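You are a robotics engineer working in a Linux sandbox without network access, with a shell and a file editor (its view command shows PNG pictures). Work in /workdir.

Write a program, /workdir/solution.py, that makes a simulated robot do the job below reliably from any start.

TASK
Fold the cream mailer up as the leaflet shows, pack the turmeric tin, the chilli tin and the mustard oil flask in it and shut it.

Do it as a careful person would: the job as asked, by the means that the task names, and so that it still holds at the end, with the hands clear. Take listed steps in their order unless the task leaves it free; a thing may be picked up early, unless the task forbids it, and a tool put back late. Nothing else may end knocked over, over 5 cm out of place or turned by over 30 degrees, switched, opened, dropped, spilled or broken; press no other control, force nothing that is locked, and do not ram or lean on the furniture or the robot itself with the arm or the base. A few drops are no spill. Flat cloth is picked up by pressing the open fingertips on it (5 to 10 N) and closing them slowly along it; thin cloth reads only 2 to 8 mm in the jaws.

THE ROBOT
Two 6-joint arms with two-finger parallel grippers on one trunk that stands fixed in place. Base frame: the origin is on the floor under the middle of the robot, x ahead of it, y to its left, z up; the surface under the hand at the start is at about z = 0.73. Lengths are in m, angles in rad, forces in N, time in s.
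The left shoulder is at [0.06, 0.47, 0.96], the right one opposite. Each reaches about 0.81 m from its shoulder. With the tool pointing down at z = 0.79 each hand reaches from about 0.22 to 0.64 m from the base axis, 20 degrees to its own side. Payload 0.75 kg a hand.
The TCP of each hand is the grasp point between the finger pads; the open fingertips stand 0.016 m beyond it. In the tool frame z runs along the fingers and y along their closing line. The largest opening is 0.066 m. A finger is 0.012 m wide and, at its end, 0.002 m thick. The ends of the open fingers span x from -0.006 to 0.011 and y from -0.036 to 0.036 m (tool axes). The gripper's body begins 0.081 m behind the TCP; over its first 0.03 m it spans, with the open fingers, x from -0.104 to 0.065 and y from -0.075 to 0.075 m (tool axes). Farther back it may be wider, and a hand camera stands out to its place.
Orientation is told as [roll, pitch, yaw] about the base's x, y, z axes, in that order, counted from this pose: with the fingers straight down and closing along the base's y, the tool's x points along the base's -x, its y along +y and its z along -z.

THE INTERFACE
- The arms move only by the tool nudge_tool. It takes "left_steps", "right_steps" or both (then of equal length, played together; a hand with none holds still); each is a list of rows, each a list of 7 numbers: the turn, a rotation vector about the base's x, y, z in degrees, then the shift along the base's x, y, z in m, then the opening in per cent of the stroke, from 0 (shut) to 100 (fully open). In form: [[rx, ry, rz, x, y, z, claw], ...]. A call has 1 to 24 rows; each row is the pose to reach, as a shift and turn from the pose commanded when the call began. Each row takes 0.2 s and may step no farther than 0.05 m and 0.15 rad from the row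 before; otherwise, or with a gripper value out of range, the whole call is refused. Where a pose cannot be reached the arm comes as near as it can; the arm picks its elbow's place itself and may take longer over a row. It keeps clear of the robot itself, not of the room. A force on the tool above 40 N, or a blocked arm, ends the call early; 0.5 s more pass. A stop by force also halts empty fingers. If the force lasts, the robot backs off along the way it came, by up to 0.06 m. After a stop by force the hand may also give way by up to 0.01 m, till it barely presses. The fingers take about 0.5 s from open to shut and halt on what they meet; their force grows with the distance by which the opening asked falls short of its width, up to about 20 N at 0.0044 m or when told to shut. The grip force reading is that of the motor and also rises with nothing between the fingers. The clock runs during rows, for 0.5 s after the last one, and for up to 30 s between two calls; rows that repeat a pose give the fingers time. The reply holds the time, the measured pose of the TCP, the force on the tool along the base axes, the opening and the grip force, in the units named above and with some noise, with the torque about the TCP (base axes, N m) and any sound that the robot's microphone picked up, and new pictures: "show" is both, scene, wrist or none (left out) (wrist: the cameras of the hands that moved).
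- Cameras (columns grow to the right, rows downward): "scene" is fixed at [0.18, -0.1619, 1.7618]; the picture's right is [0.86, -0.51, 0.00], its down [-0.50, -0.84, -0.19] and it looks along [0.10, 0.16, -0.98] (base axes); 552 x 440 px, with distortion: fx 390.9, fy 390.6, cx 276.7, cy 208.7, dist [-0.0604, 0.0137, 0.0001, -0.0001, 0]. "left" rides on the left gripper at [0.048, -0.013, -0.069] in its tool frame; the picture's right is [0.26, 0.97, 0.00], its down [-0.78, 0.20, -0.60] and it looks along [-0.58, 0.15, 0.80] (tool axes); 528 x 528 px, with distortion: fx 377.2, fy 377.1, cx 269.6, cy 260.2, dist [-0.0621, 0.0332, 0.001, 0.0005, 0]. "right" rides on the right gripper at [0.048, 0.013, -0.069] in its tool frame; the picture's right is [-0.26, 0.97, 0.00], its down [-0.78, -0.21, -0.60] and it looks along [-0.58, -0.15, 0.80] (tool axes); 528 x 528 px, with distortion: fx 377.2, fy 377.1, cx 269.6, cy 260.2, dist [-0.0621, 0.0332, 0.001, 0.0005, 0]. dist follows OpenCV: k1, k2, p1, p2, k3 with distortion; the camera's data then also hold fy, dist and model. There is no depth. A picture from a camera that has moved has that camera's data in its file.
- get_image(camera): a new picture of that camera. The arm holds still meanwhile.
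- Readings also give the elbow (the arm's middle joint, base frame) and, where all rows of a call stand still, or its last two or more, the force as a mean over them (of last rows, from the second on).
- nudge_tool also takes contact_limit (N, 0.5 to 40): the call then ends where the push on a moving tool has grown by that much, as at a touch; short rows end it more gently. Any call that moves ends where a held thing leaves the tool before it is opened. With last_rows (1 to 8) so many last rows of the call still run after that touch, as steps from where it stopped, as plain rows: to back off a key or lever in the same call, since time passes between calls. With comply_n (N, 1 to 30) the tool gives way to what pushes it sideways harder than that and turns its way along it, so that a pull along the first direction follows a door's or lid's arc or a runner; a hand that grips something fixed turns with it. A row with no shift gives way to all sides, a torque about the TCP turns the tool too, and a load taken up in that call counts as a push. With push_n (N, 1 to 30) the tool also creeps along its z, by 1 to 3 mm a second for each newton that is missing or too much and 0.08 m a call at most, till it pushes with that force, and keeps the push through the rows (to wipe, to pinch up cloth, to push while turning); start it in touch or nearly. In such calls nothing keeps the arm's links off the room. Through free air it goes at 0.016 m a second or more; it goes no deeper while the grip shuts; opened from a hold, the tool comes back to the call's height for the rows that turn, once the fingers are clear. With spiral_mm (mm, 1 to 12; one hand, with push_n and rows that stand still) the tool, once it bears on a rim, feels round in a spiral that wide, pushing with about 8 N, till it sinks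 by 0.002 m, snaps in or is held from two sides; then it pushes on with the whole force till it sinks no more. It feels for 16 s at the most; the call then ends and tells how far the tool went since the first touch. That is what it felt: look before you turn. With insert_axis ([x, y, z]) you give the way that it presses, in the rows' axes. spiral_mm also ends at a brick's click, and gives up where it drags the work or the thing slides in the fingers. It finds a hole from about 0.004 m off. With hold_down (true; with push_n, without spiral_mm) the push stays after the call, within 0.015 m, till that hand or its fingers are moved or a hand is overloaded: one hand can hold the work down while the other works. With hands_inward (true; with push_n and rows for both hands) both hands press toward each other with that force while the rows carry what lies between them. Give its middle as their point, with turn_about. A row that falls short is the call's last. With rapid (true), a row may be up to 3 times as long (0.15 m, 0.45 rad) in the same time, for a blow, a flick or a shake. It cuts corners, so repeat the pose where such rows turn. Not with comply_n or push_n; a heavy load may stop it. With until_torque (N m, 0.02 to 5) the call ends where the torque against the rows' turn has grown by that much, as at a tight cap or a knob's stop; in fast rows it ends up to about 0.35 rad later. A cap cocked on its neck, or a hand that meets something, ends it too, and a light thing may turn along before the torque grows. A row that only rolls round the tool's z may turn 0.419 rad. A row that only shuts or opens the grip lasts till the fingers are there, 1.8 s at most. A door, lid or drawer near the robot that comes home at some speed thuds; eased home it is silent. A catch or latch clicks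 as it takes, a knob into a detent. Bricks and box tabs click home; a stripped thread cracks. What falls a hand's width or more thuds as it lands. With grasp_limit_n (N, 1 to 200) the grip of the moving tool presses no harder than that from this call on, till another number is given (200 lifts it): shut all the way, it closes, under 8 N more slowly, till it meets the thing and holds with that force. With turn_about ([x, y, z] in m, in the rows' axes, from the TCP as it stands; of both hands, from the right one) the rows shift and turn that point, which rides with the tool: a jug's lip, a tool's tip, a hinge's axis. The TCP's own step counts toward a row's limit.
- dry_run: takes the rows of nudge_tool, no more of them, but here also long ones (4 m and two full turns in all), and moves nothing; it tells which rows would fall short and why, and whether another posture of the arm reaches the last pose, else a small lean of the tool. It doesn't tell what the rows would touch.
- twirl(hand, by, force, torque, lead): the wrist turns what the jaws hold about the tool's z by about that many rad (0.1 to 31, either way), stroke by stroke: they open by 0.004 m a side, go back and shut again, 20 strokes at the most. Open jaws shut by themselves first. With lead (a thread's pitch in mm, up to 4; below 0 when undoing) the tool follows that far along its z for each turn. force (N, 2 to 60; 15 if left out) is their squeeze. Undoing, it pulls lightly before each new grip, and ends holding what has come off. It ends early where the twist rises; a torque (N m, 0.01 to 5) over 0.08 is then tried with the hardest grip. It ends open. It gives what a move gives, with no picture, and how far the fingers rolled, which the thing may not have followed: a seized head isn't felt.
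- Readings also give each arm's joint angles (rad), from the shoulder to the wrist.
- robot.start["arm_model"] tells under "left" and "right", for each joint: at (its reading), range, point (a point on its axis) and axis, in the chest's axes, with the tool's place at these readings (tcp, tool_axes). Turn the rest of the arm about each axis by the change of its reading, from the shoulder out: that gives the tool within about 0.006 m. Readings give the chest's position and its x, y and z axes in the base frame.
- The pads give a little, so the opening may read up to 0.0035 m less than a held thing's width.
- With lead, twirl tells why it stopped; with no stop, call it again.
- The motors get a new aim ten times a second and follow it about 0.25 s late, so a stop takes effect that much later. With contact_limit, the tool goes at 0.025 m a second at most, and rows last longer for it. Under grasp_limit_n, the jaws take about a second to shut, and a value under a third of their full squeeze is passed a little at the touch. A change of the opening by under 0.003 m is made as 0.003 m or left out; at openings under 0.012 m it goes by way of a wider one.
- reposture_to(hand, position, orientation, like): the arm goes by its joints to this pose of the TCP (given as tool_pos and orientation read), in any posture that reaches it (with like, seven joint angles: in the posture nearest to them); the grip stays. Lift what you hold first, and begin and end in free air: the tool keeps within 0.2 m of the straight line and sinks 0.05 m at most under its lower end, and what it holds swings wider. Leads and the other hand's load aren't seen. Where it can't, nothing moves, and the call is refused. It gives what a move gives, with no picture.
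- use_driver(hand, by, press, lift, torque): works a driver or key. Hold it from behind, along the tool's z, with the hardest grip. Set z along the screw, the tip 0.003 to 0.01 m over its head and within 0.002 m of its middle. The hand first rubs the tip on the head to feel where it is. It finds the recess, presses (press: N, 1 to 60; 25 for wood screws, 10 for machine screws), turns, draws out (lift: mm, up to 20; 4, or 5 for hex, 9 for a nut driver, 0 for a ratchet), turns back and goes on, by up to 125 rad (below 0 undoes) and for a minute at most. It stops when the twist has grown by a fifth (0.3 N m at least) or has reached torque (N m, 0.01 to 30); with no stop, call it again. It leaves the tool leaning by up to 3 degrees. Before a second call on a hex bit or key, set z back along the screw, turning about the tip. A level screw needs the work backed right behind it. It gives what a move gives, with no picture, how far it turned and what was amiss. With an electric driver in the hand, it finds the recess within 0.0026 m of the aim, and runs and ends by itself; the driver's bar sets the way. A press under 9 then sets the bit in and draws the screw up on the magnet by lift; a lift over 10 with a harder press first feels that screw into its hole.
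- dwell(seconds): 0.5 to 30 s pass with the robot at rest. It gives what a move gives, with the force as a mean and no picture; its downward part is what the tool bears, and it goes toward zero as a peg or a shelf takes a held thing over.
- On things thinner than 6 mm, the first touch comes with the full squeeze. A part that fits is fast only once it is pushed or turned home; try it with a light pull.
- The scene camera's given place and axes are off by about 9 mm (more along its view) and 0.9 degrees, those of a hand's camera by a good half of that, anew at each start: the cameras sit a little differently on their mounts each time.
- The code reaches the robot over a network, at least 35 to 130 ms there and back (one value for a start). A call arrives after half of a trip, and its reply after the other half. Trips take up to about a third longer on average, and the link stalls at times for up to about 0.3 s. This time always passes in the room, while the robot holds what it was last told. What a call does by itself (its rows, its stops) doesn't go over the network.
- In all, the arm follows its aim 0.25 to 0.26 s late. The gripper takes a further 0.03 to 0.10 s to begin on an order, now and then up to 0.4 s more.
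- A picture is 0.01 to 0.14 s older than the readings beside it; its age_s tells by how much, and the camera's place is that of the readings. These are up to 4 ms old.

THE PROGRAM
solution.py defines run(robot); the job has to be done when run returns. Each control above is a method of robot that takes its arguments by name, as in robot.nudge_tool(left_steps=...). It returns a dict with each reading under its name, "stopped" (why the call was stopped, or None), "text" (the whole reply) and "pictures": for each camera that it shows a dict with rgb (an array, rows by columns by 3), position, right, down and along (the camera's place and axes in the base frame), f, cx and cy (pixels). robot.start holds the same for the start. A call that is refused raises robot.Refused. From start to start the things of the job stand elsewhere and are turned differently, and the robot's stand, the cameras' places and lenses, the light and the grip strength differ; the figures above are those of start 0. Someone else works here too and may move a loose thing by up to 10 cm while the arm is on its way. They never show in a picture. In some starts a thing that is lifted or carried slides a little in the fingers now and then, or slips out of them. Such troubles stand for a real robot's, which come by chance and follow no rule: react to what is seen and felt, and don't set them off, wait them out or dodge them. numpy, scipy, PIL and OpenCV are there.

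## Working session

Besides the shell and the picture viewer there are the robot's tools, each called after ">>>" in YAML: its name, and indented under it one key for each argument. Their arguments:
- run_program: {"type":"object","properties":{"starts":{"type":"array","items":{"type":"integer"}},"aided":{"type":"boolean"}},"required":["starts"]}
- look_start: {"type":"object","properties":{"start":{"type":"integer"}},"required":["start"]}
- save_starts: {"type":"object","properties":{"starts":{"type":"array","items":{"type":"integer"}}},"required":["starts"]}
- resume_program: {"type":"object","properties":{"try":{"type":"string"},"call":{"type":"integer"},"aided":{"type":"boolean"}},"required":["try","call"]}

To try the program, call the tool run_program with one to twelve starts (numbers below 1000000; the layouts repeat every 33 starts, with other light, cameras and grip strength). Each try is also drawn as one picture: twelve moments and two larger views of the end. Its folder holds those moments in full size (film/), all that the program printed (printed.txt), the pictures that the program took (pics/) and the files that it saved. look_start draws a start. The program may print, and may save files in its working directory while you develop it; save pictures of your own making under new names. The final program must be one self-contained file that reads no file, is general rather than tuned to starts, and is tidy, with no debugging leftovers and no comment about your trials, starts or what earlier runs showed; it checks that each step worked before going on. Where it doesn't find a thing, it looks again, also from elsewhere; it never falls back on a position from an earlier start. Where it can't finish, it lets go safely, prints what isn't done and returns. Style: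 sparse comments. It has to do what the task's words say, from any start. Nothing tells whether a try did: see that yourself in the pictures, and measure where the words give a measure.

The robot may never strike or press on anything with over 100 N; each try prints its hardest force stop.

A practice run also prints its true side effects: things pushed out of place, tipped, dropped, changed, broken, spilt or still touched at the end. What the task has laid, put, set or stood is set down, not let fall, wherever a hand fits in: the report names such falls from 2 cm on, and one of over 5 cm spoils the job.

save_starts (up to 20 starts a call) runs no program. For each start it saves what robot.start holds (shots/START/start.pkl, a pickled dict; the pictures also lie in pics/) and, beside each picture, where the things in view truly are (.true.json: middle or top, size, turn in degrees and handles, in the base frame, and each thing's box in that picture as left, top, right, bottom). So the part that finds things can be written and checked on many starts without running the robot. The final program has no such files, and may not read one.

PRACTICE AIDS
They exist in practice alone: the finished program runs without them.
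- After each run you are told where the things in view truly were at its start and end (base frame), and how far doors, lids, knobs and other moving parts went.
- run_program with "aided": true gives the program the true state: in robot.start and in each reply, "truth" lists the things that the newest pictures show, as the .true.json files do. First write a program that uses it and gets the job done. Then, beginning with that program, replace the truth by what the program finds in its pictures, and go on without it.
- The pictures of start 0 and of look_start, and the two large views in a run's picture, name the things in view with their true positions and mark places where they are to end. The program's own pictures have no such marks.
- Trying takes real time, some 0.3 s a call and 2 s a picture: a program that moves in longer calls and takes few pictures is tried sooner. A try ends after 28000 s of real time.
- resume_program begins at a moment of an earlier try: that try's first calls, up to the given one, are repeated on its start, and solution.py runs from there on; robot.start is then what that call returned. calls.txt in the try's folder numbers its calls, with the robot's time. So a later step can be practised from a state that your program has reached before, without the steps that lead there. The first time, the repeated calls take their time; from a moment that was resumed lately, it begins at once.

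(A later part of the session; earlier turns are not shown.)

>>> run_program:
  starts: [352,356,357,360,362,330,332,333,335,340,344,358]
  aided: false

```text
start 352: the program ran to its end; ended at 833 s after 379 calls; force stops 0; side effects: none; picture: runs/074_start352/film.png
truly, at the start (base frame, m): cream mailer middle [0.248, -0.02, 0.743], turned -90.0 degrees; turmeric tin middle [0.279, 0.313, 0.755], turned -20.0 degrees; cream mailer inside top [0.252, -0.02, 0.744], turned -90.0 degrees; chilli tin middle [0.448, 0.179, 0.755], turned 90.0 degrees; mustard oil flask middle [0.357, -0.21, 0.752], turned -162.0 degrees; cream mailer left back ear middle [0.323, 0.09, 0.743], turned to 0.0 degrees (shut 90.0, open 0.0); cream mailer left lid wing middle [0.402, 0.082, 0.743], turned to 0.0 degrees (shut 90.0, open 0.0); cream mailer left inner wall middle [0.248, 0.153, 0.743], turned to -0.0 degrees (shut 90.0, open 0.0); cream mailer left wall top middle [0.248, 0.125, 0.743], turned to -0.0 degrees (shut 90.0, open 0.0); cream mailer left outer wall middle [0.248, 0.097, 0.743], turned to 0.0 degrees (shut 90.0, open 0.0); cream mailer right outer wall middle [0.248, -0.137, 0.743], turned to 0.0 degrees (shut 90.0, open 0.0); cream mailer right back ear middle [0.323, -0.13, 0.743], turned to 0.0 degrees (shut 90.0, open 0.0); cream mailer back wall middle [0.325, -0.02, 0.743], turned to -0.0 degrees (shut 90.0, open 0.0); cream mailer right wall top middle [0.248, -0.165, 0.743], turned to -0.0 degrees (shut 90.0, open 0.0); blue styling board middle [0.313, -0.02, 0.736], turned -90.0 degrees; cream mailer lid middle [0.401, -0.02, 0.743], turned to -0.0 degrees (shut 90.0, open 0.0)
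truly, at the end (base frame, m): cream mailer right wall top middle [0.336, -0.103, 0.795], turned to 88.2 degrees (shut 90.0, open 0.0); cream mailer left wall top middle [0.328, 0.074, 0.795], turned to 96.3 degrees (shut 90.0, open 0.0); cream mailer right outer wall middle [0.337, -0.105, 0.769], turned to 89.5 degrees (shut 90.0, open 0.0); cream mailer left outer wall middle [0.328, 0.077, 0.769], turned to 89.5 degrees (shut 90.0, open 0.0); cream mailer right lid wing middle [0.335, -0.096, 0.774], turned to 92.8 degrees (shut 90.0, open 0.0); cream mailer left lid wing middle [0.327, 0.067, 0.774], turned to 93.8 degrees (shut 90.0, open 0.0); cream mailer right inner wall middle [0.336, -0.1, 0.77], turned to 91.0 degrees (shut 90.0, open 0.0); cream mailer left inner wall middle [0.328, 0.072, 0.769], turned to 82.9 degrees (shut 90.0, open 0.0); cream mailer lid middle [0.332, -0.014, 0.793], turned to 90.8 degrees (shut 90.0, open 0.0); cream mailer front wall middle [0.281, -0.017, 0.769], turned to 89.0 degrees (shut 90.0, open 0.0); cream mailer tuck flap middle [0.283, -0.017, 0.768], turned to 88.8 degrees (shut 90.0, open 0.0); cream mailer back wall middle [0.383, -0.012, 0.769], turned to 91.5 degrees (shut 90.0, open 0.0); blue styling board middle [0.313, -0.02, 0.736], turned -90.0 degrees; mailer leaflet middle [0.659, 0.096, 0.863], turned -89.0 degrees; red towel middle [0.471, 0.478, 0.755], its own corners [[0.564, 0.406, 0.731], [0.457, 0.498, 0.731], [0.421, 0.412, 0.731], [0.552, 0.522, 0.731]], 21% lying open
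truly, parts that move: cream mailer left back ear turns from 90 (shut) to 0 (open) degrees: 0 at the start, -8.2 to 168.1 on the way, 89.5 at the end; cream mailer left lid wing turns from 90 (shut) to 0 (open) degrees: 0 at the start, 0 to 167 on the way, 93.8 at the end; cream mailer left inner wall turns from 90 (shut) to 0 (open) degrees: -0 at the start, -0 to 107 on the way, 82.9 at the end; cream mailer left wall top turns from 90 (shut) to 0 (open) degrees: -0 at the start, -1.4 to 102.9 on the way, 96.3 at the end; cream mailer left outer wall turns from 90 (shut) to 0 (open) degrees: 0 at the start, -1.4 to 90.5 on the way, 89.5 at the end; cream mailer right outer wall turns from 90 (shut) to 0 (open) degrees: 0 at the start, -0.1 to 90.7 on the way, 89.5 at the end; cream mailer right back ear turns from 90 (shut) to 0 (open) degrees: 0 at the start, -0.9 to 167.3 on the way, 89.5 at the end; cream mailer back wall turns from 90 (shut) to 0 (open) degrees: -0 at the start, -0.1 to 144 on the way, 91.5 at the end
The mailer is folded, packed and shut.

start 356: the program ran to its end; ended at 756 s after 319 calls; force stops 0; side effects: none; picture: runs/074_start356/film.png
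truly, at the start (base frame, m): cream mailer middle [0.348, -0.07, 0.743], turned -90.0 degrees; turmeric tin middle [0.356, 0.309, 0.755], turned -3.0 degrees; cream mailer inside top [0.352, -0.07, 0.744], turned -90.0 degrees; chilli tin middle [0.56, 0.258, 0.755], turned 52.0 degrees; mustard oil flask middle [0.345, -0.383, 0.752], turned 79.0 degrees; cream mailer right outer wall middle [0.348, -0.187, 0.743], turned to 0.0 degrees (shut 90.0, open 0.0); cream mailer right back ear middle [0.423, -0.18, 0.743], turned to 0.0 degrees (shut 90.0, open 0.0); cream mailer right wall top middle [0.348, -0.215, 0.743], turned to -0.0 degrees (shut 90.0, open 0.0); cream mailer right inner wall middle [0.348, -0.243, 0.743], turned to -0.0 degrees (shut 90.0, open 0.0); cream mailer left inner wall middle [0.348, 0.103, 0.743], turned to -0.0 degrees (shut 90.0, open 0.0); cream mailer right front ear middle [0.273, -0.18, 0.743], turned to -0.0 degrees (shut 90.0, open 0.0); cream mailer left wall top middle [0.348, 0.075, 0.743], turned to -0.0 degrees (shut 90.0, open 0.0); cream mailer back wall middle [0.425, -0.07, 0.743], turned to -0.0 degrees (shut 90.0, open 0.0); cream mailer left outer wall middle [0.348, 0.047, 0.743], turned to 0.0 degrees (shut 90.0, open 0.0); cream mailer right lid wing middle [0.503, -0.171, 0.743], turned to 0.0 degrees (shut 90.0, open 0.0); blue styling board middle [0.413, -0.07, 0.736], turned -90.0 degrees
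truly, at the end (base frame, m): cream mailer left wall top middle [0.338, 0.07, 0.795], turned to 96.5 degrees (shut 90.0, open 0.0); cream mailer right wall top middle [0.342, -0.107, 0.795], turned to 95.8 degrees (shut 90.0, open 0.0); cream mailer left outer wall middle [0.337, 0.072, 0.769], turned to 89.5 degrees (shut 90.0, open 0.0); cream mailer right outer wall middle [0.342, -0.11, 0.769], turned to 89.5 degrees (shut 90.0, open 0.0); cream mailer left lid wing middle [0.337, 0.063, 0.774], turned to 92.9 degrees (shut 90.0, open 0.0); cream mailer right lid wing middle [0.34, -0.1, 0.774], turned to 92.6 degrees (shut 90.0, open 0.0); cream mailer left inner wall middle [0.338, 0.067, 0.769], turned to 82.7 degrees (shut 90.0, open 0.0); cream mailer right inner wall middle [0.342, -0.104, 0.769], turned to 83.4 degrees (shut 90.0, open 0.0); cream mailer lid middle [0.339, -0.019, 0.793], turned to 90.8 degrees (shut 90.0, open 0.0); cream mailer front wall middle [0.288, -0.02, 0.769], turned to 89.0 degrees (shut 90.0, open 0.0); cream mailer tuck flap middle [0.29, -0.02, 0.768], turned to 88.8 degrees (shut 90.0, open 0.0); cream mailer back wall middle [0.39, -0.017, 0.769], turned to 91.5 degrees (shut 90.0, open 0.0); blue styling board middle [0.413, -0.07, 0.736], turned -90.0 degrees; red towel middle [0.571, 0.428, 0.755], its own corners [[0.664, 0.356, 0.731], [0.557, 0.448, 0.731], [0.521, 0.362, 0.731], [0.651, 0.473, 0.731]], 21% lying open; mailer leaflet middle [0.735, -0.084, 0.863], turned -92.0 degrees
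truly, parts that move: cream mailer right outer wall turns from 90 (shut) to 0 (open) degrees: 0 at the start, 0 to 90.8 on the way, 89.5 at the end; cream mailer right back ear turns from 90 (shut) to 0 (open) degrees: 0 at the start, -1.1 to 166.9 on the way, 89.5 at the end; cream mailer right wall top turns from 90 (shut) to 0 (open) degrees: -0 at the start, -0 to 97.3 on the way, 95.8 at the end; cream mailer right inner wall turns from 90 (shut) to 0 (open) degrees: -0 at the start, -0 to 106.9 on the way, 83.4 at the end; cream mailer left inner wall turns from 90 (shut) to 0 (open) degrees: -0 at the start, -0 to 106.8 on the way, 82.7 at the end; cream mailer right front ear turns from 90 (shut) to 0 (open) degrees: -0 at the start, -22.3 to 164.5 on the way, 89.4 at the end; cream mailer left wall top turns from 90 (shut) to 0 (open) degrees: -0 at the start, -1.4 to 102.5 on the way, 96.5 at the end; cream mailer back wall turns from 90 (shut) to 0 (open) degrees: -0 at the start, -0 to 144.3 on the way, 91.5 at the end
pack the chilli tin: the chilli tin is not where it was
The mailer is folded, packed and shut.

start 357: the program ran to its end; ended at 801 s after 340 calls; force stops 0; side effects: none; picture: runs/074_start357/film.png
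truly, at the start (base frame, m): cream mailer middle [0.348, -0.02, 0.743], turned -90.0 degrees; turmeric tin middle [0.393, 0.322, 0.755], turned -62.0 degrees; cream mailer inside top [0.352, -0.02, 0.744], turned -90.0 degrees; chilli tin middle [0.507, 0.146, 0.755], turned -103.0 degrees; mustard oil flask middle [0.46, -0.275, 0.752], turned -24.0 degrees; cream mailer right outer wall middle [0.348, -0.137, 0.743], turned to 0.0 degrees (shut 90.0, open 0.0); cream mailer right wall top middle [0.348, -0.165, 0.743], turned to -0.0 degrees (shut 90.0, open 0.0); cream mailer right front ear middle [0.273, -0.13, 0.743], turned to -0.0 degrees (shut 90.0, open 0.0); cream mailer right inner wall middle [0.348, -0.193, 0.743], turned to -0.0 degrees (shut 90.0, open 0.0); cream mailer right back ear middle [0.423, -0.13, 0.743], turned to 0.0 degrees (shut 90.0, open 0.0); cream mailer front wall middle [0.271, -0.02, 0.743], turned to 0.0 degrees (shut 90.0, open 0.0); cream mailer back wall middle [0.425, -0.02, 0.743], turned to -0.0 degrees (shut 90.0, open 0.0); blue styling board middle [0.413, -0.02, 0.736], turned -90.0 degrees; cream mailer right lid wing middle [0.502, -0.122, 0.743], turned to 0.0 degrees (shut 90.0, open 0.0); cream mailer left front ear middle [0.273, 0.09, 0.743], turned to -0.0 degrees (shut 90.0, open 0.0); cream mailer left wall top middle [0.348, 0.125, 0.743], turned to -0.0 degrees (shut 90.0, open 0.0)
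truly, at the end (base frame, m): cream mailer right wall top middle [0.334, -0.102, 0.795], turned to 87.5 degrees (shut 90.0, open 0.0); cream mailer left wall top middle [0.33, 0.076, 0.795], turned to 96.0 degrees (shut 90.0, open 0.0); cream mailer right outer wall middle [0.334, -0.104, 0.769], turned to 89.5 degrees (shut 90.0, open 0.0); cream mailer left outer wall middle [0.33, 0.078, 0.769], turned to 89.5 degrees (shut 90.0, open 0.0); cream mailer right lid wing middle [0.333, -0.095, 0.774], turned to 92.6 degrees (shut 90.0, open 0.0); cream mailer left lid wing middle [0.329, 0.069, 0.774], turned to 92.4 degrees (shut 90.0, open 0.0); cream mailer right inner wall middle [0.334, -0.099, 0.77], turned to 91.7 degrees (shut 90.0, open 0.0); cream mailer left inner wall middle [0.33, 0.073, 0.769], turned to 83.1 degrees (shut 90.0, open 0.0); cream mailer lid middle [0.332, -0.013, 0.793], turned to 90.8 degrees (shut 90.0, open 0.0); cream mailer front wall middle [0.281, -0.014, 0.769], turned to 89.0 degrees (shut 90.0, open 0.0); cream mailer tuck flap middle [0.283, -0.014, 0.768], turned to 88.7 degrees (shut 90.0, open 0.0); cream mailer back wall middle [0.382, -0.012, 0.769], turned to 91.4 degrees (shut 90.0, open 0.0); blue styling board middle [0.413, -0.02, 0.736], turned -90.0 degrees; red towel middle [0.571, 0.478, 0.755], its own corners [[0.664, 0.406, 0.731], [0.557, 0.498, 0.731], [0.521, 0.412, 0.731], [0.652, 0.522, 0.731]], 21% lying open
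truly, parts that move: cream mailer right outer wall turns from 90 (shut) to 0 (open) degrees: 0 at the start, 0 to 90.9 on the way, 89.5 at the end; cream mailer right wall top turns from 90 (shut) to 0 (open) degrees: -0 at the start, -0 to 91.9 on the way, 87.5 at the end; cream mailer right front ear turns from 90 (shut) to 0 (open) degrees: -0 at the start, -26 to 163.7 on the way, 89.4 at the end; cream mailer right inner wall turns from 90 (shut) to 0 (open) degrees: -0 at the start, -0 to 106.6 on the way, 91.7 at the end; cream mailer right back ear turns from 90 (shut) to 0 (open) degrees: 0 at the start, -1.1 to 166.6 on the way, 89.5 at the end; cream mailer front wall turns from 90 (shut) to 0 (open) degrees: 0 at the start, 0 to 148.4 on the way, 89 at the end; cream mailer back wall turns from 90 (shut) to 0 (open) degrees: -0 at the start, -0 to 144.2 on the way, 91.4 at the end; cream mailer right lid wing turns from 90 (shut) to 0 (open) degrees: 0 at the start, -4.8 to 165.5 on the way, 92.6 at the end
pack the chilli tin: the chilli tin is not where it was
The mailer is folded, packed and shut.

start 360: the program ran to its end; ended at 751 s after 318 calls; force stops 0; side effects: none; picture: runs/074_start360/film.png
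truly, at the start (base frame, m): cream mailer middle [0.348, -0.02, 0.743], turned -90.0 degrees; turmeric tin middle [0.368, 0.302, 0.755], turned -3.0 degrees; cream mailer inside top [0.352, -0.02, 0.744], turned -90.0 degrees; chilli tin middle [0.535, 0.209, 0.755], turned 108.0 degrees; mustard oil flask middle [0.394, -0.36, 0.752], turned -35.0 degrees; cream mailer right outer wall middle [0.348, -0.137, 0.743], turned to 0.0 degrees (shut 90.0, open 0.0); cream mailer right wall top middle [0.348, -0.165, 0.743], turned to -0.0 degrees (shut 90.0, open 0.0); cream mailer right front ear middle [0.273, -0.13, 0.743], turned to -0.0 degrees (shut 90.0, open 0.0); cream mailer right back ear middle [0.423, -0.13, 0.743], turned to 0.0 degrees (shut 90.0, open 0.0); cream mailer right inner wall middle [0.348, -0.193, 0.743], turned to -0.0 degrees (shut 90.0, open 0.0); cream mailer front wall middle [0.271, -0.02, 0.743], turned to 0.0 degrees (shut 90.0, open 0.0); cream mailer back wall middle [0.425, -0.02, 0.743], turned to -0.0 degrees (shut 90.0, open 0.0); blue styling board middle [0.413, -0.02, 0.736], turned -90.0 degrees; cream mailer right lid wing middle [0.502, -0.122, 0.743], turned to 0.0 degrees (shut 90.0, open 0.0); cream mailer left inner wall middle [0.348, 0.153, 0.743], turned to -0.0 degrees (shut 90.0, open 0.0); cream mailer left wall top middle [0.348, 0.125, 0.743], turned to -0.0 degrees (shut 90.0, open 0.0)
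truly, at the end (base frame, m): cream mailer left wall top middle [0.342, 0.081, 0.795], turned to 95.7 degrees (shut 90.0, open 0.0); cream mailer right wall top middle [0.341, -0.096, 0.795], turned to 87.5 degrees (shut 90.0, open 0.0); cream mailer left outer wall middle [0.342, 0.083, 0.769], turned to 89.5 degrees (shut 90.0, open 0.0); cream mailer left lid wing middle [0.341, 0.074, 0.774], turned to 92.7 degrees (shut 90.0, open 0.0); cream mailer left inner wall middle [0.342, 0.078, 0.769], turned to 83.5 degrees (shut 90.0, open 0.0); cream mailer right outer wall middle [0.341, -0.099, 0.769], turned to 89.5 degrees (shut 90.0, open 0.0); cream mailer right lid wing middle [0.34, -0.09, 0.774], turned to 88.9 degrees (shut 90.0, open 0.0); cream mailer right inner wall middle [0.341, -0.093, 0.77], turned to 91.7 degrees (shut 90.0, open 0.0); cream mailer lid middle [0.341, -0.008, 0.793], turned to 90.8 degrees (shut 90.0, open 0.0); cream mailer front wall middle [0.29, -0.008, 0.769], turned to 89.0 degrees (shut 90.0, open 0.0); cream mailer tuck flap middle [0.292, -0.008, 0.768], turned to 88.7 degrees (shut 90.0, open 0.0); cream mailer back wall middle [0.392, -0.008, 0.769], turned to 91.4 degrees (shut 90.0, open 0.0); blue styling board middle [0.413, -0.02, 0.736], turned -90.0 degrees; red towel middle [0.571, 0.478, 0.755], its own corners [[0.664, 0.406, 0.731], [0.557, 0.498, 0.731], [0.521, 0.412, 0.731], [0.652, 0.522, 0.731]], 21% lying open; mailer leaflet middle [0.757, 0.051, 0.863], turned -78.0 degrees
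truly, parts that move: cream mailer right outer wall turns from 90 (shut) to 0 (open) degrees: 0 at the start, 0 to 90.7 on the way, 89.5 at the end; cream mailer right wall top turns from 90 (shut) to 0 (open) degrees: -0 at the start, -0.7 to 91.4 on the way, 87.5 at the end; cream mailer right front ear turns from 90 (shut) to 0 (open) degrees: -0 at the start, -27.7 to 163.5 on the way, 89.4 at the end; cream mailer right back ear turns from 90 (shut) to 0 (open) degrees: 0 at the start, -0.9 to 164.9 on the way, 89.5 at the end; cream mailer right inner wall turns from 90 (shut) to 0 (open) degrees: -0 at the start, -0.9 to 107.7 on the way, 91.7 at the end; cream mailer front wall turns from 90 (shut) to 0 (open) degrees: 0 at the start, 0 to 149.1 on the way, 89 at the end; cream mailer back wall turns from 90 (shut) to 0 (open) degrees: -0 at the start, -0 to 144.2 on the way, 91.4 at the end; cream mailer right lid wing turns from 90 (shut) to 0 (open) degrees: 0 at the start, -8.8 to 164.9 on the way, 88.9 at the end
The mailer is folded, packed and shut.

start 362: the program ran to its end; ended at 807 s after 348 calls; force stops 0; side effects: none; picture: runs/074_start362/film.png
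truly, at the start (base frame, m): cream mailer middle [0.398, -0.02, 0.743], turned -90.0 degrees; turmeric tin middle [0.435, 0.328, 0.755], turned -13.0 degrees; cream mailer inside top [0.402, -0.02, 0.744], turned -90.0 degrees; chilli tin middle [0.57, 0.148, 0.755], turned 173.0 degrees; mustard oil flask middle [0.459, -0.332, 0.752], turned -117.0 degrees; cream mailer right inner wall middle [0.398, -0.193, 0.743], turned to -0.0 degrees (shut 90.0, open 0.0); cream mailer right wall top middle [0.398, -0.165, 0.743], turned to -0.0 degrees (shut 90.0, open 0.0); cream mailer right outer wall middle [0.398, -0.137, 0.743], turned to 0.0 degrees (shut 90.0, open 0.0); cream mailer right front ear middle [0.323, -0.13, 0.743], turned to -0.0 degrees (shut 90.0, open 0.0); cream mailer right back ear middle [0.473, -0.13, 0.743], turned to 0.0 degrees (shut 90.0, open 0.0); cream mailer front wall middle [0.321, -0.02, 0.743], turned to 0.0 degrees (shut 90.0, open 0.0); cream mailer left front ear middle [0.323, 0.09, 0.743], turned to -0.0 degrees (shut 90.0, open 0.0); cream mailer right lid wing middle [0.552, -0.122, 0.743], turned to 0.0 degrees (shut 90.0, open 0.0); cream mailer back wall middle [0.475, -0.02, 0.743], turned to -0.0 degrees (shut 90.0, open 0.0); blue styling board middle [0.463, -0.02, 0.736], turned -90.0 degrees; cream mailer left outer wall middle [0.398, 0.097, 0.743], turned to 0.0 degrees (shut 90.0, open 0.0)
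truly, at the end (base frame, m): cream mailer left wall top middle [0.333, 0.077, 0.795], turned to 95.6 degrees (shut 90.0, open 0.0); cream mailer right wall top middle [0.33, -0.1, 0.795], turned to 86.5 degrees (shut 90.0, open 0.0); cream mailer left outer wall middle [0.333, 0.079, 0.769], turned to 89.5 degrees (shut 90.0, open 0.0); cream mailer left lid wing middle [0.332, 0.07, 0.774], turned to 92.9 degrees (shut 90.0, open 0.0); cream mailer right outer wall middle [0.33, -0.103, 0.769], turned to 89.5 degrees (shut 90.0, open 0.0); cream mailer right lid wing middle [0.329, -0.094, 0.774], turned to 91.7 degrees (shut 90.0, open 0.0); cream mailer left inner wall middle [0.333, 0.074, 0.769], turned to 83.5 degrees (shut 90.0, open 0.0); cream mailer right inner wall middle [0.33, -0.097, 0.77], turned to 92.7 degrees (shut 90.0, open 0.0); cream mailer lid middle [0.331, -0.012, 0.793], turned to 90.5 degrees (shut 90.0, open 0.0); cream mailer back wall middle [0.382, -0.012, 0.769], turned to 91.4 degrees (shut 90.0, open 0.0); cream mailer tuck flap middle [0.282, -0.011, 0.769], turned to 89.0 degrees (shut 90.0, open 0.0); cream mailer front wall middle [0.28, -0.011, 0.769], turned to 89.0 degrees (shut 90.0, open 0.0); blue styling board middle [0.463, -0.02, 0.736], turned -90.0 degrees
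truly, parts that move: cream mailer right inner wall turns from 90 (shut) to 0 (open) degrees: -0 at the start, -0 to 107.6 on the way, 92.7 at the end; cream mailer right wall top turns from 90 (shut) to 0 (open) degrees: -0 at the start, -0 to 90.6 on the way, 86.5 at the end; cream mailer right outer wall turns from 90 (shut) to 0 (open) degrees: 0 at the start, 0 to 90.8 on the way, 89.5 at the end; cream mailer right front ear turns from 90 (shut) to 0 (open) degrees: -0 at the start, -27.4 to 160.2 on the way, 89.4 at the end; cream mailer right back ear turns from 90 (shut) to 0 (open) degrees: 0 at the start, -0.9 to 167.2 on the way, 89.5 at the end; cream mailer front wall turns from 90 (shut) to 0 (open) degrees: 0 at the start, 0 to 148.9 on the way, 89 at the end; cream mailer left front ear turns from 90 (shut) to 0 (open) degrees: -0 at the start, -27.4 to 164.2 on the way, 89.4 at the end; cream mailer right lid wing turns from 90 (shut) to 0 (open) degrees: 0 at the start, -8.1 to 163.9 on the way, 91.7 at the end
pack the mustard oil flask: the mustard oil flask is not where it was
The mailer is folded, packed and shut.

start 330: the program ran to its end; ended at 693 s after 294 calls; force stops 0; side effects: none; picture: runs/074_start330/film.png
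truly, at the start (base frame, m): cream mailer middle [0.348, -0.02, 0.743], turned -90.0 degrees; turmeric tin middle [0.337, 0.279, 0.755], turned 24.0 degrees; cream mailer inside top [0.352, -0.02, 0.744], turned -90.0 degrees; chilli tin middle [0.468, 0.283, 0.755], turned 62.0 degrees; mustard oil flask middle [0.382, -0.343, 0.752], turned 34.0 degrees; cream mailer right outer wall middle [0.348, -0.137, 0.743], turned to 0.0 degrees (shut 90.0, open 0.0); cream mailer right wall top middle [0.348, -0.165, 0.743], turned to -0.0 degrees (shut 90.0, open 0.0); cream mailer right front ear middle [0.273, -0.13, 0.743], turned to -0.0 degrees (shut 90.0, open 0.0); cream mailer right back ear middle [0.423, -0.13, 0.743], turned to 0.0 degrees (shut 90.0, open 0.0); cream mailer front wall middle [0.271, -0.02, 0.743], turned to 0.0 degrees (shut 90.0, open 0.0); cream mailer back wall middle [0.425, -0.02, 0.743], turned to -0.0 degrees (shut 90.0, open 0.0); cream mailer right inner wall middle [0.348, -0.193, 0.743], turned to -0.0 degrees (shut 90.0, open 0.0); blue styling board middle [0.413, -0.02, 0.736], turned -90.0 degrees; cream mailer right lid wing middle [0.502, -0.121, 0.743], turned to 0.0 degrees (shut 90.0, open 0.0); cream mailer lid middle [0.501, -0.02, 0.743], turned to -0.0 degrees (shut 90.0, open 0.0); cream mailer left inner wall middle [0.348, 0.153, 0.743], turned to -0.0 degrees (shut 90.0, open 0.0)
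truly, at the end (base frame, m): cream mailer right wall top middle [0.332, -0.1, 0.795], turned to 87.3 degrees (shut 90.0, open 0.0); cream mailer left wall top middle [0.336, 0.078, 0.795], turned to 96.1 degrees (shut 90.0, open 0.0); cream mailer left outer wall middle [0.336, 0.08, 0.769], turned to 89.5 degrees (shut 90.0, open 0.0); cream mailer right outer wall middle [0.332, -0.102, 0.769], turned to 89.5 degrees (shut 90.0, open 0.0); cream mailer right lid wing middle [0.331, -0.093, 0.774], turned to 91.7 degrees (shut 90.0, open 0.0); cream mailer left lid wing middle [0.335, 0.07, 0.774], turned to 93.6 degrees (shut 90.0, open 0.0); cream mailer right inner wall middle [0.332, -0.097, 0.77], turned to 91.9 degrees (shut 90.0, open 0.0); cream mailer left inner wall middle [0.336, 0.075, 0.769], turned to 83.1 degrees (shut 90.0, open 0.0); cream mailer lid middle [0.334, -0.011, 0.793], turned to 90.8 degrees (shut 90.0, open 0.0); cream mailer front wall middle [0.282, -0.01, 0.769], turned to 89.0 degrees (shut 90.0, open 0.0); cream mailer tuck flap middle [0.284, -0.01, 0.768], turned to 88.8 degrees (shut 90.0, open 0.0); cream mailer back wall middle [0.384, -0.012, 0.769], turned to 91.5 degrees (shut 90.0, open 0.0); blue styling board middle [0.413, -0.02, 0.736], turned -90.0 degrees; red towel middle [0.571, 0.478, 0.755], its own corners [[0.664, 0.406, 0.731], [0.557, 0.498, 0.731], [0.521, 0.412, 0.731], [0.651, 0.523, 0.731]], 21% lying open; mailer leaflet middle [0.738, 0.009, 0.863], turned -92.0 degrees
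truly, parts that move: cream mailer right outer wall turns from 90 (shut) to 0 (open) degrees: 0 at the start, 0 to 90.7 on the way, 89.5 at the end; cream mailer right wall top turns from 90 (shut) to 0 (open) degrees: -0 at the start, -0 to 88.9 on the way, 87.3 at the end; cream mailer right front ear turns from 90 (shut) to 0 (open) degrees: -0 at the start, -27.6 to 161.8 on the way, 89.4 at the end; cream mailer right back ear turns from 90 (shut) to 0 (open) degrees: 0 at the start, -1.1 to 172 on the way, 89.5 at the end; cream mailer front wall turns from 90 (shut) to 0 (open) degrees: 0 at the start, 0 to 149 on the way, 89 at the end; cream mailer back wall turns from 90 (shut) to 0 (open) degrees: -0 at the start, -0.1 to 143.3 on the way, 91.5 at the end; cream mailer right inner wall turns from 90 (shut) to 0 (open) degrees: -0 at the start, -0 to 108.2 on the way, 91.9 at the end; cream mailer right lid wing turns from 90 (shut) to 0 (open) degrees: 0 at the start, -10.7 to 166.2 on the way, 91.7 at the end
The mailer is folded, packed and shut.

start 332: the program ran to its end; ended at 911 s after 387 calls; force stops 0; side effects: none; picture: runs/074_start332/film.png
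truly, at the start (base frame, m): cream mailer middle [0.398, -0.12, 0.743], turned -90.0 degrees; turmeric tin middle [0.434, 0.138, 0.755], turned -146.0 degrees; cream mailer inside top [0.402, -0.12, 0.744], turned -90.0 degrees; chilli tin middle [0.636, 0.179, 0.755], turned 109.0 degrees; mustard oil flask middle [0.446, -0.383, 0.752], turned -20.0 degrees; cream mailer right front ear middle [0.323, -0.23, 0.743], turned to -0.0 degrees (shut 90.0, open 0.0); cream mailer right outer wall middle [0.398, -0.237, 0.743], turned to 0.0 degrees (shut 90.0, open 0.0); cream mailer right wall top middle [0.398, -0.265, 0.743], turned to -0.0 degrees (shut 90.0, open 0.0); cream mailer right inner wall middle [0.398, -0.293, 0.743], turned to -0.0 degrees (shut 90.0, open 0.0); cream mailer front wall middle [0.321, -0.12, 0.743], turned to 0.0 degrees (shut 90.0, open 0.0); cream mailer right back ear middle [0.473, -0.23, 0.743], turned to 0.0 degrees (shut 90.0, open 0.0); cream mailer back wall middle [0.475, -0.12, 0.743], turned to -0.0 degrees (shut 90.0, open 0.0); blue styling board middle [0.463, -0.12, 0.736], turned -90.0 degrees; cream mailer right lid wing middle [0.552, -0.222, 0.743], turned to 0.0 degrees (shut 90.0, open 0.0); cream mailer left front ear middle [0.323, -0.01, 0.743], turned to -0.0 degrees (shut 90.0, open 0.0); cream mailer lid middle [0.551, -0.12, 0.743], turned to -0.0 degrees (shut 90.0, open 0.0)
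truly, at the end (base frame, m): cream mailer middle [0.33, -0.014, 0.743], turned -88.0 degrees; cream mailer left wall top middle [0.327, 0.075, 0.795], turned to 95.7 degrees (shut 90.0, open 0.0); cream mailer right wall top middle [0.333, -0.103, 0.795], turned to 97.0 degrees (shut 90.0, open 0.0); cream mailer left outer wall middle [0.327, 0.077, 0.769], turned to 89.5 degrees (shut 90.0, open 0.0); cream mailer right outer wall middle [0.333, -0.105, 0.769], turned to 89.5 degrees (shut 90.0, open 0.0); cream mailer left lid wing middle [0.326, 0.067, 0.774], turned to 93.3 degrees (shut 90.0, open 0.0); cream mailer right lid wing middle [0.331, -0.096, 0.774], turned to 92.9 degrees (shut 90.0, open 0.0); cream mailer left inner wall middle [0.327, 0.072, 0.769], turned to 83.4 degrees (shut 90.0, open 0.0); cream mailer right inner wall middle [0.333, -0.1, 0.769], turned to 82.2 degrees (shut 90.0, open 0.0); cream mailer lid middle [0.33, -0.014, 0.793], turned to 90.8 degrees (shut 90.0, open 0.0); blue styling board middle [0.463, -0.12, 0.736], turned -90.0 degrees; cream mailer back wall middle [0.38, -0.012, 0.769], turned to 91.4 degrees (shut 90.0, open 0.0); cream mailer tuck flap middle [0.281, -0.016, 0.768], turned to 88.8 degrees (shut 90.0, open 0.0); cream mailer front wall middle [0.279, -0.016, 0.769], turned to 89.0 degrees (shut 90.0, open 0.0); red towel middle [0.621, 0.378, 0.755], its own corners [[0.714, 0.306, 0.731], [0.607, 0.398, 0.731], [0.571, 0.312, 0.731], [0.702, 0.422, 0.731]], 21% lying open
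truly, parts that move: cream mailer right front ear turns from 90 (shut) to 0 (open) degrees: -0 at the start, -24 to 161.5 on the way, 89.4 at the end; cream mailer right outer wall turns from 90 (shut) to 0 (open) degrees: 0 at the start, 0 to 90.8 on the way, 89.5 at the end; cream mailer right wall top turns from 90 (shut) to 0 (open) degrees: -0 at the start, -0 to 97.3 on the way, 97 at the end; cream mailer right inner wall turns from 90 (shut) to 0 (open) degrees: -0 at the start, -0 to 107.6 on the way, 82.2 at the end; cream mailer front wall turns from 90 (shut) to 0 (open) degrees: 0 at the start, 0 to 147.7 on the way, 89 at the end; cream mailer right back ear turns from 90 (shut) to 0 (open) degrees: 0 at the start, -1 to 167.2 on the way, 89.4 at the end; cream mailer back wall turns from 90 (shut) to 0 (open) degrees: -0 at the start, -0.1 to 145.2 on the way, 91.4 at the end; cream mailer right lid wing turns from 90 (shut) to 0 (open) degrees: 0 at the start, -5.5 to 166 on the way, 92.9 at the end
The mailer is folded, packed and shut.

start 333: the program ran to its end; ended at 873 s after 406 calls; force stops 0; side effects: none; picture: runs/074_start333/film.png
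truly, at the start (base frame, m): cream mailer middle [0.298, -0.07, 0.743], turned -90.0 degrees; turmeric tin middle [0.313, 0.175, 0.755], turned 8.0 degrees; cream mailer inside top [0.302, -0.07, 0.744], turned -90.0 degrees; chilli tin middle [0.412, 0.12, 0.755], turned 58.0 degrees; mustard oil flask middle [0.437, -0.322, 0.752], turned -148.0 degrees; cream mailer right back ear middle [0.373, -0.18, 0.743], turned to 0.0 degrees (shut 90.0, open 0.0); cream mailer right inner wall middle [0.298, -0.243, 0.743], turned to -0.0 degrees (shut 90.0, open 0.0); cream mailer right wall top middle [0.298, -0.215, 0.743], turned to -0.0 degrees (shut 90.0, open 0.0); cream mailer right outer wall middle [0.298, -0.187, 0.743], turned to 0.0 degrees (shut 90.0, open 0.0); cream mailer right lid wing middle [0.452, -0.172, 0.743], turned to 0.0 degrees (shut 90.0, open 0.0); cream mailer left inner wall middle [0.298, 0.103, 0.743], turned to -0.0 degrees (shut 90.0, open 0.0); cream mailer left wall top middle [0.298, 0.075, 0.743], turned to -0.0 degrees (shut 90.0, open 0.0); cream mailer left outer wall middle [0.298, 0.047, 0.743], turned to 0.0 degrees (shut 90.0, open 0.0); cream mailer right front ear middle [0.223, -0.18, 0.743], turned to -0.0 degrees (shut 90.0, open 0.0); cream mailer left back ear middle [0.373, 0.04, 0.743], turned to 0.0 degrees (shut 90.0, open 0.0); cream mailer back wall middle [0.375, -0.07, 0.743], turned to -0.0 degrees (shut 90.0, open 0.0)
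truly, at the end (base frame, m): cream mailer left wall top middle [0.338, 0.074, 0.795], turned to 95.7 degrees (shut 90.0, open 0.0); cream mailer right wall top middle [0.346, -0.104, 0.795], turned to 90.3 degrees (shut 90.0, open 0.0); cream mailer left outer wall middle [0.338, 0.076, 0.769], turned to 89.5 degrees (shut 90.0, open 0.0); cream mailer left lid wing middle [0.337, 0.067, 0.774], turned to 91.9 degrees (shut 90.0, open 0.0); cream mailer left inner wall middle [0.338, 0.071, 0.769], turned to 83.4 degrees (shut 90.0, open 0.0); cream mailer right outer wall middle [0.347, -0.106, 0.769], turned to 89.5 degrees (shut 90.0, open 0.0); cream mailer right lid wing middle [0.345, -0.097, 0.774], turned to 91.2 degrees (shut 90.0, open 0.0); cream mailer right inner wall middle [0.346, -0.101, 0.77], turned to 88.9 degrees (shut 90.0, open 0.0); cream mailer lid middle [0.342, -0.015, 0.793], turned to 90.8 degrees (shut 90.0, open 0.0); blue styling board middle [0.363, -0.07, 0.736], turned -90.0 degrees; cream mailer back wall middle [0.393, -0.013, 0.769], turned to 91.4 degrees (shut 90.0, open 0.0); cream mailer tuck flap middle [0.293, -0.017, 0.768], turned to 88.8 degrees (shut 90.0, open 0.0); cream mailer front wall middle [0.291, -0.018, 0.769], turned to 89.0 degrees (shut 90.0, open 0.0); red towel middle [0.521, 0.428, 0.755], its own corners [[0.614, 0.356, 0.731], [0.507, 0.448, 0.731], [0.471, 0.362, 0.731], [0.602, 0.472, 0.731]], 21% lying open; mailer leaflet middle [0.691, -0.033, 0.863], turned -85.0 degrees
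truly, parts that move: cream mailer right back ear turns from 90 (shut) to 0 (open) degrees: 0 at the start, -0.9 to 166.6 on the way, 89.5 at the end; cream mailer right inner wall turns from 90 (shut) to 0 (open) degrees: -0 at the start, -0.8 to 107.3 on the way, 88.9 at the end; cream mailer right wall top turns from 90 (shut) to 0 (open) degrees: -0 at the start, -0 to 91.7 on the way, 90.3 at the end; cream mailer right outer wall turns from 90 (shut) to 0 (open) degrees: 0 at the start, -0.1 to 90.6 on the way, 89.5 at the end; cream mailer right lid wing turns from 90 (shut) to 0 (open) degrees: 0 at the start, -7 to 163.3 on the way, 91.2 at the end; cream mailer left inner wall turns from 90 (shut) to 0 (open) degrees: -0 at the start, -0.1 to 106.9 on the way, 83.4 at the end; cream mailer left wall top turns from 90 (shut) to 0 (open) degrees: -0 at the start, -1.3 to 102.7 on the way, 95.7 at the end; cream mailer left outer wall turns from 90 (shut) to 0 (open) degrees: 0 at the start, -1.4 to 90.5 on the way, 89.5 at the end
The mailer is folded, packed and shut.

start 335: the program ran to its end; ended at 752 s after 319 calls; force stops 0; side effects: none; picture: runs/074_start335/film.png
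truly, at the start (base frame, m): cream mailer middle [0.348, -0.12, 0.743], turned -90.0 degrees; turmeric tin middle [0.362, 0.224, 0.755], turned 162.0 degrees; cream mailer inside top [0.352, -0.12, 0.744], turned -90.0 degrees; chilli tin middle [0.478, 0.059, 0.755], turned 13.0 degrees; mustard oil flask middle [0.427, -0.501, 0.752], turned 145.0 degrees; cream mailer right wall top middle [0.348, -0.265, 0.743], turned to -0.0 degrees (shut 90.0, open 0.0); cream mailer right outer wall middle [0.348, -0.237, 0.743], turned to 0.0 degrees (shut 90.0, open 0.0); cream mailer right inner wall middle [0.348, -0.293, 0.743], turned to -0.0 degrees (shut 90.0, open 0.0); cream mailer right front ear middle [0.273, -0.23, 0.743], turned to -0.0 degrees (shut 90.0, open 0.0); cream mailer right back ear middle [0.423, -0.23, 0.743], turned to 0.0 degrees (shut 90.0, open 0.0); cream mailer left front ear middle [0.273, -0.01, 0.743], turned to -0.0 degrees (shut 90.0, open 0.0); cream mailer left wall top middle [0.348, 0.025, 0.743], turned to -0.0 degrees (shut 90.0, open 0.0); cream mailer front wall middle [0.271, -0.12, 0.743], turned to 0.0 degrees (shut 90.0, open 0.0); cream mailer left inner wall middle [0.348, 0.053, 0.743], turned to -0.0 degrees (shut 90.0, open 0.0); cream mailer left outer wall middle [0.348, -0.003, 0.743], turned to 0.0 degrees (shut 90.0, open 0.0); cream mailer back wall middle [0.425, -0.12, 0.743], turned to -0.0 degrees (shut 90.0, open 0.0)
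truly, at the end (base frame, m): cream mailer left wall top middle [0.34, 0.078, 0.795], turned to 96.7 degrees (shut 90.0, open 0.0); cream mailer right wall top middle [0.343, -0.1, 0.795], turned to 88.6 degrees (shut 90.0, open 0.0); cream mailer left outer wall middle [0.34, 0.08, 0.769], turned to 89.5 degrees (shut 90.0, open 0.0); cream mailer left lid wing middle [0.339, 0.07, 0.774], turned to 94.1 degrees (shut 90.0, open 0.0); cream mailer right outer wall middle [0.343, -0.102, 0.769], turned to 89.5 degrees (shut 90.0, open 0.0); cream mailer left inner wall middle [0.34, 0.075, 0.769], turned to 82.4 degrees (shut 90.0, open 0.0); cream mailer right lid wing middle [0.342, -0.093, 0.774], turned to 92.3 degrees (shut 90.0, open 0.0); cream mailer right inner wall middle [0.343, -0.097, 0.77], turned to 90.6 degrees (shut 90.0, open 0.0); blue styling board middle [0.413, -0.12, 0.736], turned -90.0 degrees; cream mailer lid middle [0.341, -0.011, 0.793], turned to 90.9 degrees (shut 90.0, open 0.0); cream mailer back wall middle [0.392, -0.01, 0.769], turned to 91.4 degrees (shut 90.0, open 0.0); cream mailer front wall middle [0.29, -0.012, 0.769], turned to 89.0 degrees (shut 90.0, open 0.0); cream mailer tuck flap middle [0.292, -0.012, 0.768], turned to 88.6 degrees (shut 90.0, open 0.0); red towel middle [0.571, 0.378, 0.755], its own corners [[0.664, 0.306, 0.731], [0.557, 0.398, 0.731], [0.521, 0.312, 0.731], [0.652, 0.422, 0.731]], 21% lying open
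truly, parts that move: cream mailer right wall top turns from 90 (shut) to 0 (open) degrees: -0 at the start, -0 to 92.2 on the way, 88.6 at the end; cream mailer right outer wall turns from 90 (shut) to 0 (open) degrees: 0 at the start, 0 to 90.8 on the way, 89.5 at the end; cream mailer right inner wall turns from 90 (shut) to 0 (open) degrees: -0 at the start, -0 to 106.5 on the way, 90.6 at the end; cream mailer right front ear turns from 90 (shut) to 0 (open) degrees: -0 at the start, -22.3 to 161.4 on the way, 89.4 at the end; cream mailer right back ear turns from 90 (shut) to 0 (open) degrees: 0 at the start, -1.1 to 166.2 on the way, 89.5 at the end; cream mailer left front ear turns from 90 (shut) to 0 (open) degrees: -0 at the start, -22.3 to 164.7 on the way, 89.4 at the end; cream mailer left wall top turns from 90 (shut) to 0 (open) degrees: -0 at the start, -1.4 to 103.3 on the way, 96.7 at the end; cream mailer front wall turns from 90 (shut) to 0 (open) degrees: 0 at the start, 0 to 147.1 on the way, 89 at the end
The mailer is folded, packed and shut.

start 340: the program ran to its end; ended at 772 s after 333 calls; force stops 0; side effects: none; picture: runs/074_start340/film.png
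truly, at the start (base frame, m): cream mailer middle [0.348, -0.02, 0.743], turned -90.0 degrees; turmeric tin middle [0.292, 0.27, 0.755], turned 110.0 degrees; cream mailer inside top [0.352, -0.02, 0.744], turned -90.0 degrees; chilli tin middle [0.451, 0.197, 0.755], turned -177.0 degrees; mustard oil flask middle [0.439, -0.2, 0.752], turned 11.0 degrees; cream mailer left inner wall middle [0.348, 0.153, 0.743], turned to -0.0 degrees (shut 90.0, open 0.0); cream mailer left wall top middle [0.348, 0.125, 0.743], turned to -0.0 degrees (shut 90.0, open 0.0); cream mailer right outer wall middle [0.348, -0.137, 0.743], turned to 0.0 degrees (shut 90.0, open 0.0); cream mailer left back ear middle [0.423, 0.091, 0.743], turned to 0.0 degrees (shut 90.0, open 0.0); cream mailer right wall top middle [0.348, -0.165, 0.743], turned to -0.0 degrees (shut 90.0, open 0.0); cream mailer right front ear middle [0.273, -0.13, 0.743], turned to -0.0 degrees (shut 90.0, open 0.0); cream mailer right back ear middle [0.423, -0.13, 0.743], turned to 0.0 degrees (shut 90.0, open 0.0); cream mailer left outer wall middle [0.348, 0.097, 0.743], turned to 0.0 degrees (shut 90.0, open 0.0); cream mailer front wall middle [0.271, -0.02, 0.743], turned to 0.0 degrees (shut 90.0, open 0.0); cream mailer right inner wall middle [0.348, -0.193, 0.743], turned to -0.0 degrees (shut 90.0, open 0.0); cream mailer back wall middle [0.425, -0.02, 0.743], turned to -0.0 degrees (shut 90.0, open 0.0)
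truly, at the end (base frame, m): cream mailer right wall top middle [0.326, -0.104, 0.795], turned to 95.9 degrees (shut 90.0, open 0.0); cream mailer left wall top middle [0.328, 0.073, 0.795], turned to 95.7 degrees (shut 90.0, open 0.0); cream mailer right outer wall middle [0.326, -0.107, 0.769], turned to 89.5 degrees (shut 90.0, open 0.0); cream mailer right lid wing middle [0.326, -0.097, 0.774], turned to 93.3 degrees (shut 90.0, open 0.0); cream mailer left outer wall middle [0.328, 0.075, 0.769], turned to 89.5 degrees (shut 90.0, open 0.0); cream mailer right inner wall middle [0.326, -0.101, 0.769], turned to 83.3 degrees (shut 90.0, open 0.0); cream mailer left lid wing middle [0.327, 0.066, 0.774], turned to 92.0 degrees (shut 90.0, open 0.0); cream mailer left inner wall middle [0.328, 0.07, 0.769], turned to 83.5 degrees (shut 90.0, open 0.0); cream mailer lid middle [0.327, -0.016, 0.793], turned to 90.8 degrees (shut 90.0, open 0.0); cream mailer back wall middle [0.377, -0.016, 0.769], turned to 91.5 degrees (shut 90.0, open 0.0); cream mailer tuck flap middle [0.278, -0.015, 0.768], turned to 88.8 degrees (shut 90.0, open 0.0); cream mailer front wall middle [0.276, -0.015, 0.769], turned to 89.0 degrees (shut 90.0, open 0.0); blue styling board middle [0.413, -0.02, 0.736], turned -90.0 degrees; red towel middle [0.571, 0.478, 0.755], its own corners [[0.664, 0.406, 0.731], [0.557, 0.498, 0.731], [0.521, 0.412, 0.731], [0.651, 0.523, 0.731]], 21% lying open
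truly, parts that move: cream mailer left inner wall turns from 90 (shut) to 0 (open) degrees: -0 at the start, -0 to 107 on the way, 83.5 at the end; cream mailer left wall top turns from 90 (shut) to 0 (open) degrees: -0 at the start, -1.5 to 103.1 on the way, 95.7 at the end; cream mailer right outer wall turns from 90 (shut) to 0 (open) degrees: 0 at the start, 0 to 91.1 on the way, 89.5 at the end; cream mailer left back ear turns from 90 (shut) to 0 (open) degrees: 0 at the start, -6.6 to 165.6 on the way, 89.4 at the end; cream mailer right wall top turns from 90 (shut) to 0 (open) degrees: -0 at the start, -0 to 97.5 on the way, 95.9 at the end; cream mailer right front ear turns from 90 (shut) to 0 (open) degrees: -0 at the start, -27.2 to 163.6 on the way, 89.5 at the end; cream mailer right back ear turns from 90 (shut) to 0 (open) degrees: 0 at the start, -1 to 168.1 on the way, 89.5 at the end; cream mailer left outer wall turns from 90 (shut) to 0 (open) degrees: 0 at the start, -1.5 to 90.5 on the way, 89.5 at the end
The mailer is folded, packed and shut.

start 344: the program ran to its end; ended at 687 s after 301 calls; force stops 0; side effects: none; picture: runs/074_start344/film.png
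truly, at the start (base frame, m): cream mailer middle [0.398, -0.12, 0.743], turned -90.0 degrees; turmeric tin middle [0.417, 0.192, 0.755], turned 101.0 degrees; cream mailer inside top [0.402, -0.12, 0.744], turned -90.0 degrees; chilli tin middle [0.571, 0.042, 0.755], turned -20.0 degrees; mustard oil flask middle [0.432, -0.386, 0.752], turned 90.0 degrees; cream mailer left inner wall middle [0.398, 0.053, 0.743], turned to -0.0 degrees (shut 90.0, open 0.0); cream mailer left wall top middle [0.398, 0.025, 0.743], turned to -0.0 degrees (shut 90.0, open 0.0); cream mailer left front ear middle [0.323, -0.01, 0.743], turned to -0.0 degrees (shut 90.0, open 0.0); cream mailer left outer wall middle [0.398, -0.003, 0.743], turned to 0.0 degrees (shut 90.0, open 0.0); cream mailer right outer wall middle [0.398, -0.237, 0.743], turned to 0.0 degrees (shut 90.0, open 0.0); cream mailer right front ear middle [0.323, -0.23, 0.743], turned to -0.0 degrees (shut 90.0, open 0.0); cream mailer right wall top middle [0.398, -0.265, 0.743], turned to -0.0 degrees (shut 90.0, open 0.0); cream mailer left back ear middle [0.473, -0.01, 0.743], turned to 0.0 degrees (shut 90.0, open 0.0); cream mailer front wall middle [0.321, -0.12, 0.743], turned to 0.0 degrees (shut 90.0, open 0.0); cream mailer right inner wall middle [0.398, -0.293, 0.743], turned to -0.0 degrees (shut 90.0, open 0.0); cream mailer right back ear middle [0.473, -0.23, 0.743], turned to 0.0 degrees (shut 90.0, open 0.0)
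truly, at the end (base frame, m): cream mailer middle [0.338, -0.019, 0.743], turned -89.0 degrees; cream mailer right wall top middle [0.339, -0.108, 0.795], turned to 95.9 degrees (shut 90.0, open 0.0); cream mailer left wall top middle [0.337, 0.07, 0.795], turned to 95.7 degrees (shut 90.0, open 0.0); cream mailer right outer wall middle [0.339, -0.11, 0.769], turned to 89.5 degrees (shut 90.0, open 0.0); cream mailer right lid wing middle [0.338, -0.101, 0.774], turned to 92.0 degrees (shut 90.0, open 0.0); cream mailer right inner wall middle [0.339, -0.105, 0.769], turned to 83.3 degrees (shut 90.0, open 0.0); cream mailer left outer wall middle [0.337, 0.072, 0.769], turned to 89.5 degrees (shut 90.0, open 0.0); cream mailer left lid wing middle [0.336, 0.063, 0.774], turned to 92.9 degrees (shut 90.0, open 0.0); cream mailer left inner wall middle [0.337, 0.067, 0.769], turned to 83.5 degrees (shut 90.0, open 0.0); cream mailer lid middle [0.338, -0.019, 0.793], turned to 90.8 degrees (shut 90.0, open 0.0); blue styling board middle [0.463, -0.12, 0.736], turned -90.0 degrees; cream mailer back wall middle [0.388, -0.018, 0.769], turned to 91.4 degrees (shut 90.0, open 0.0); cream mailer tuck flap middle [0.289, -0.019, 0.768], turned to 88.7 degrees (shut 90.0, open 0.0); cream mailer front wall middle [0.287, -0.019, 0.769], turned to 89.0 degrees (shut 90.0, open 0.0); red towel middle [0.621, 0.378, 0.755], its own corners [[0.714, 0.306, 0.731], [0.607, 0.398, 0.731], [0.571, 0.312, 0.731], [0.702, 0.422, 0.731]], 21% lying open
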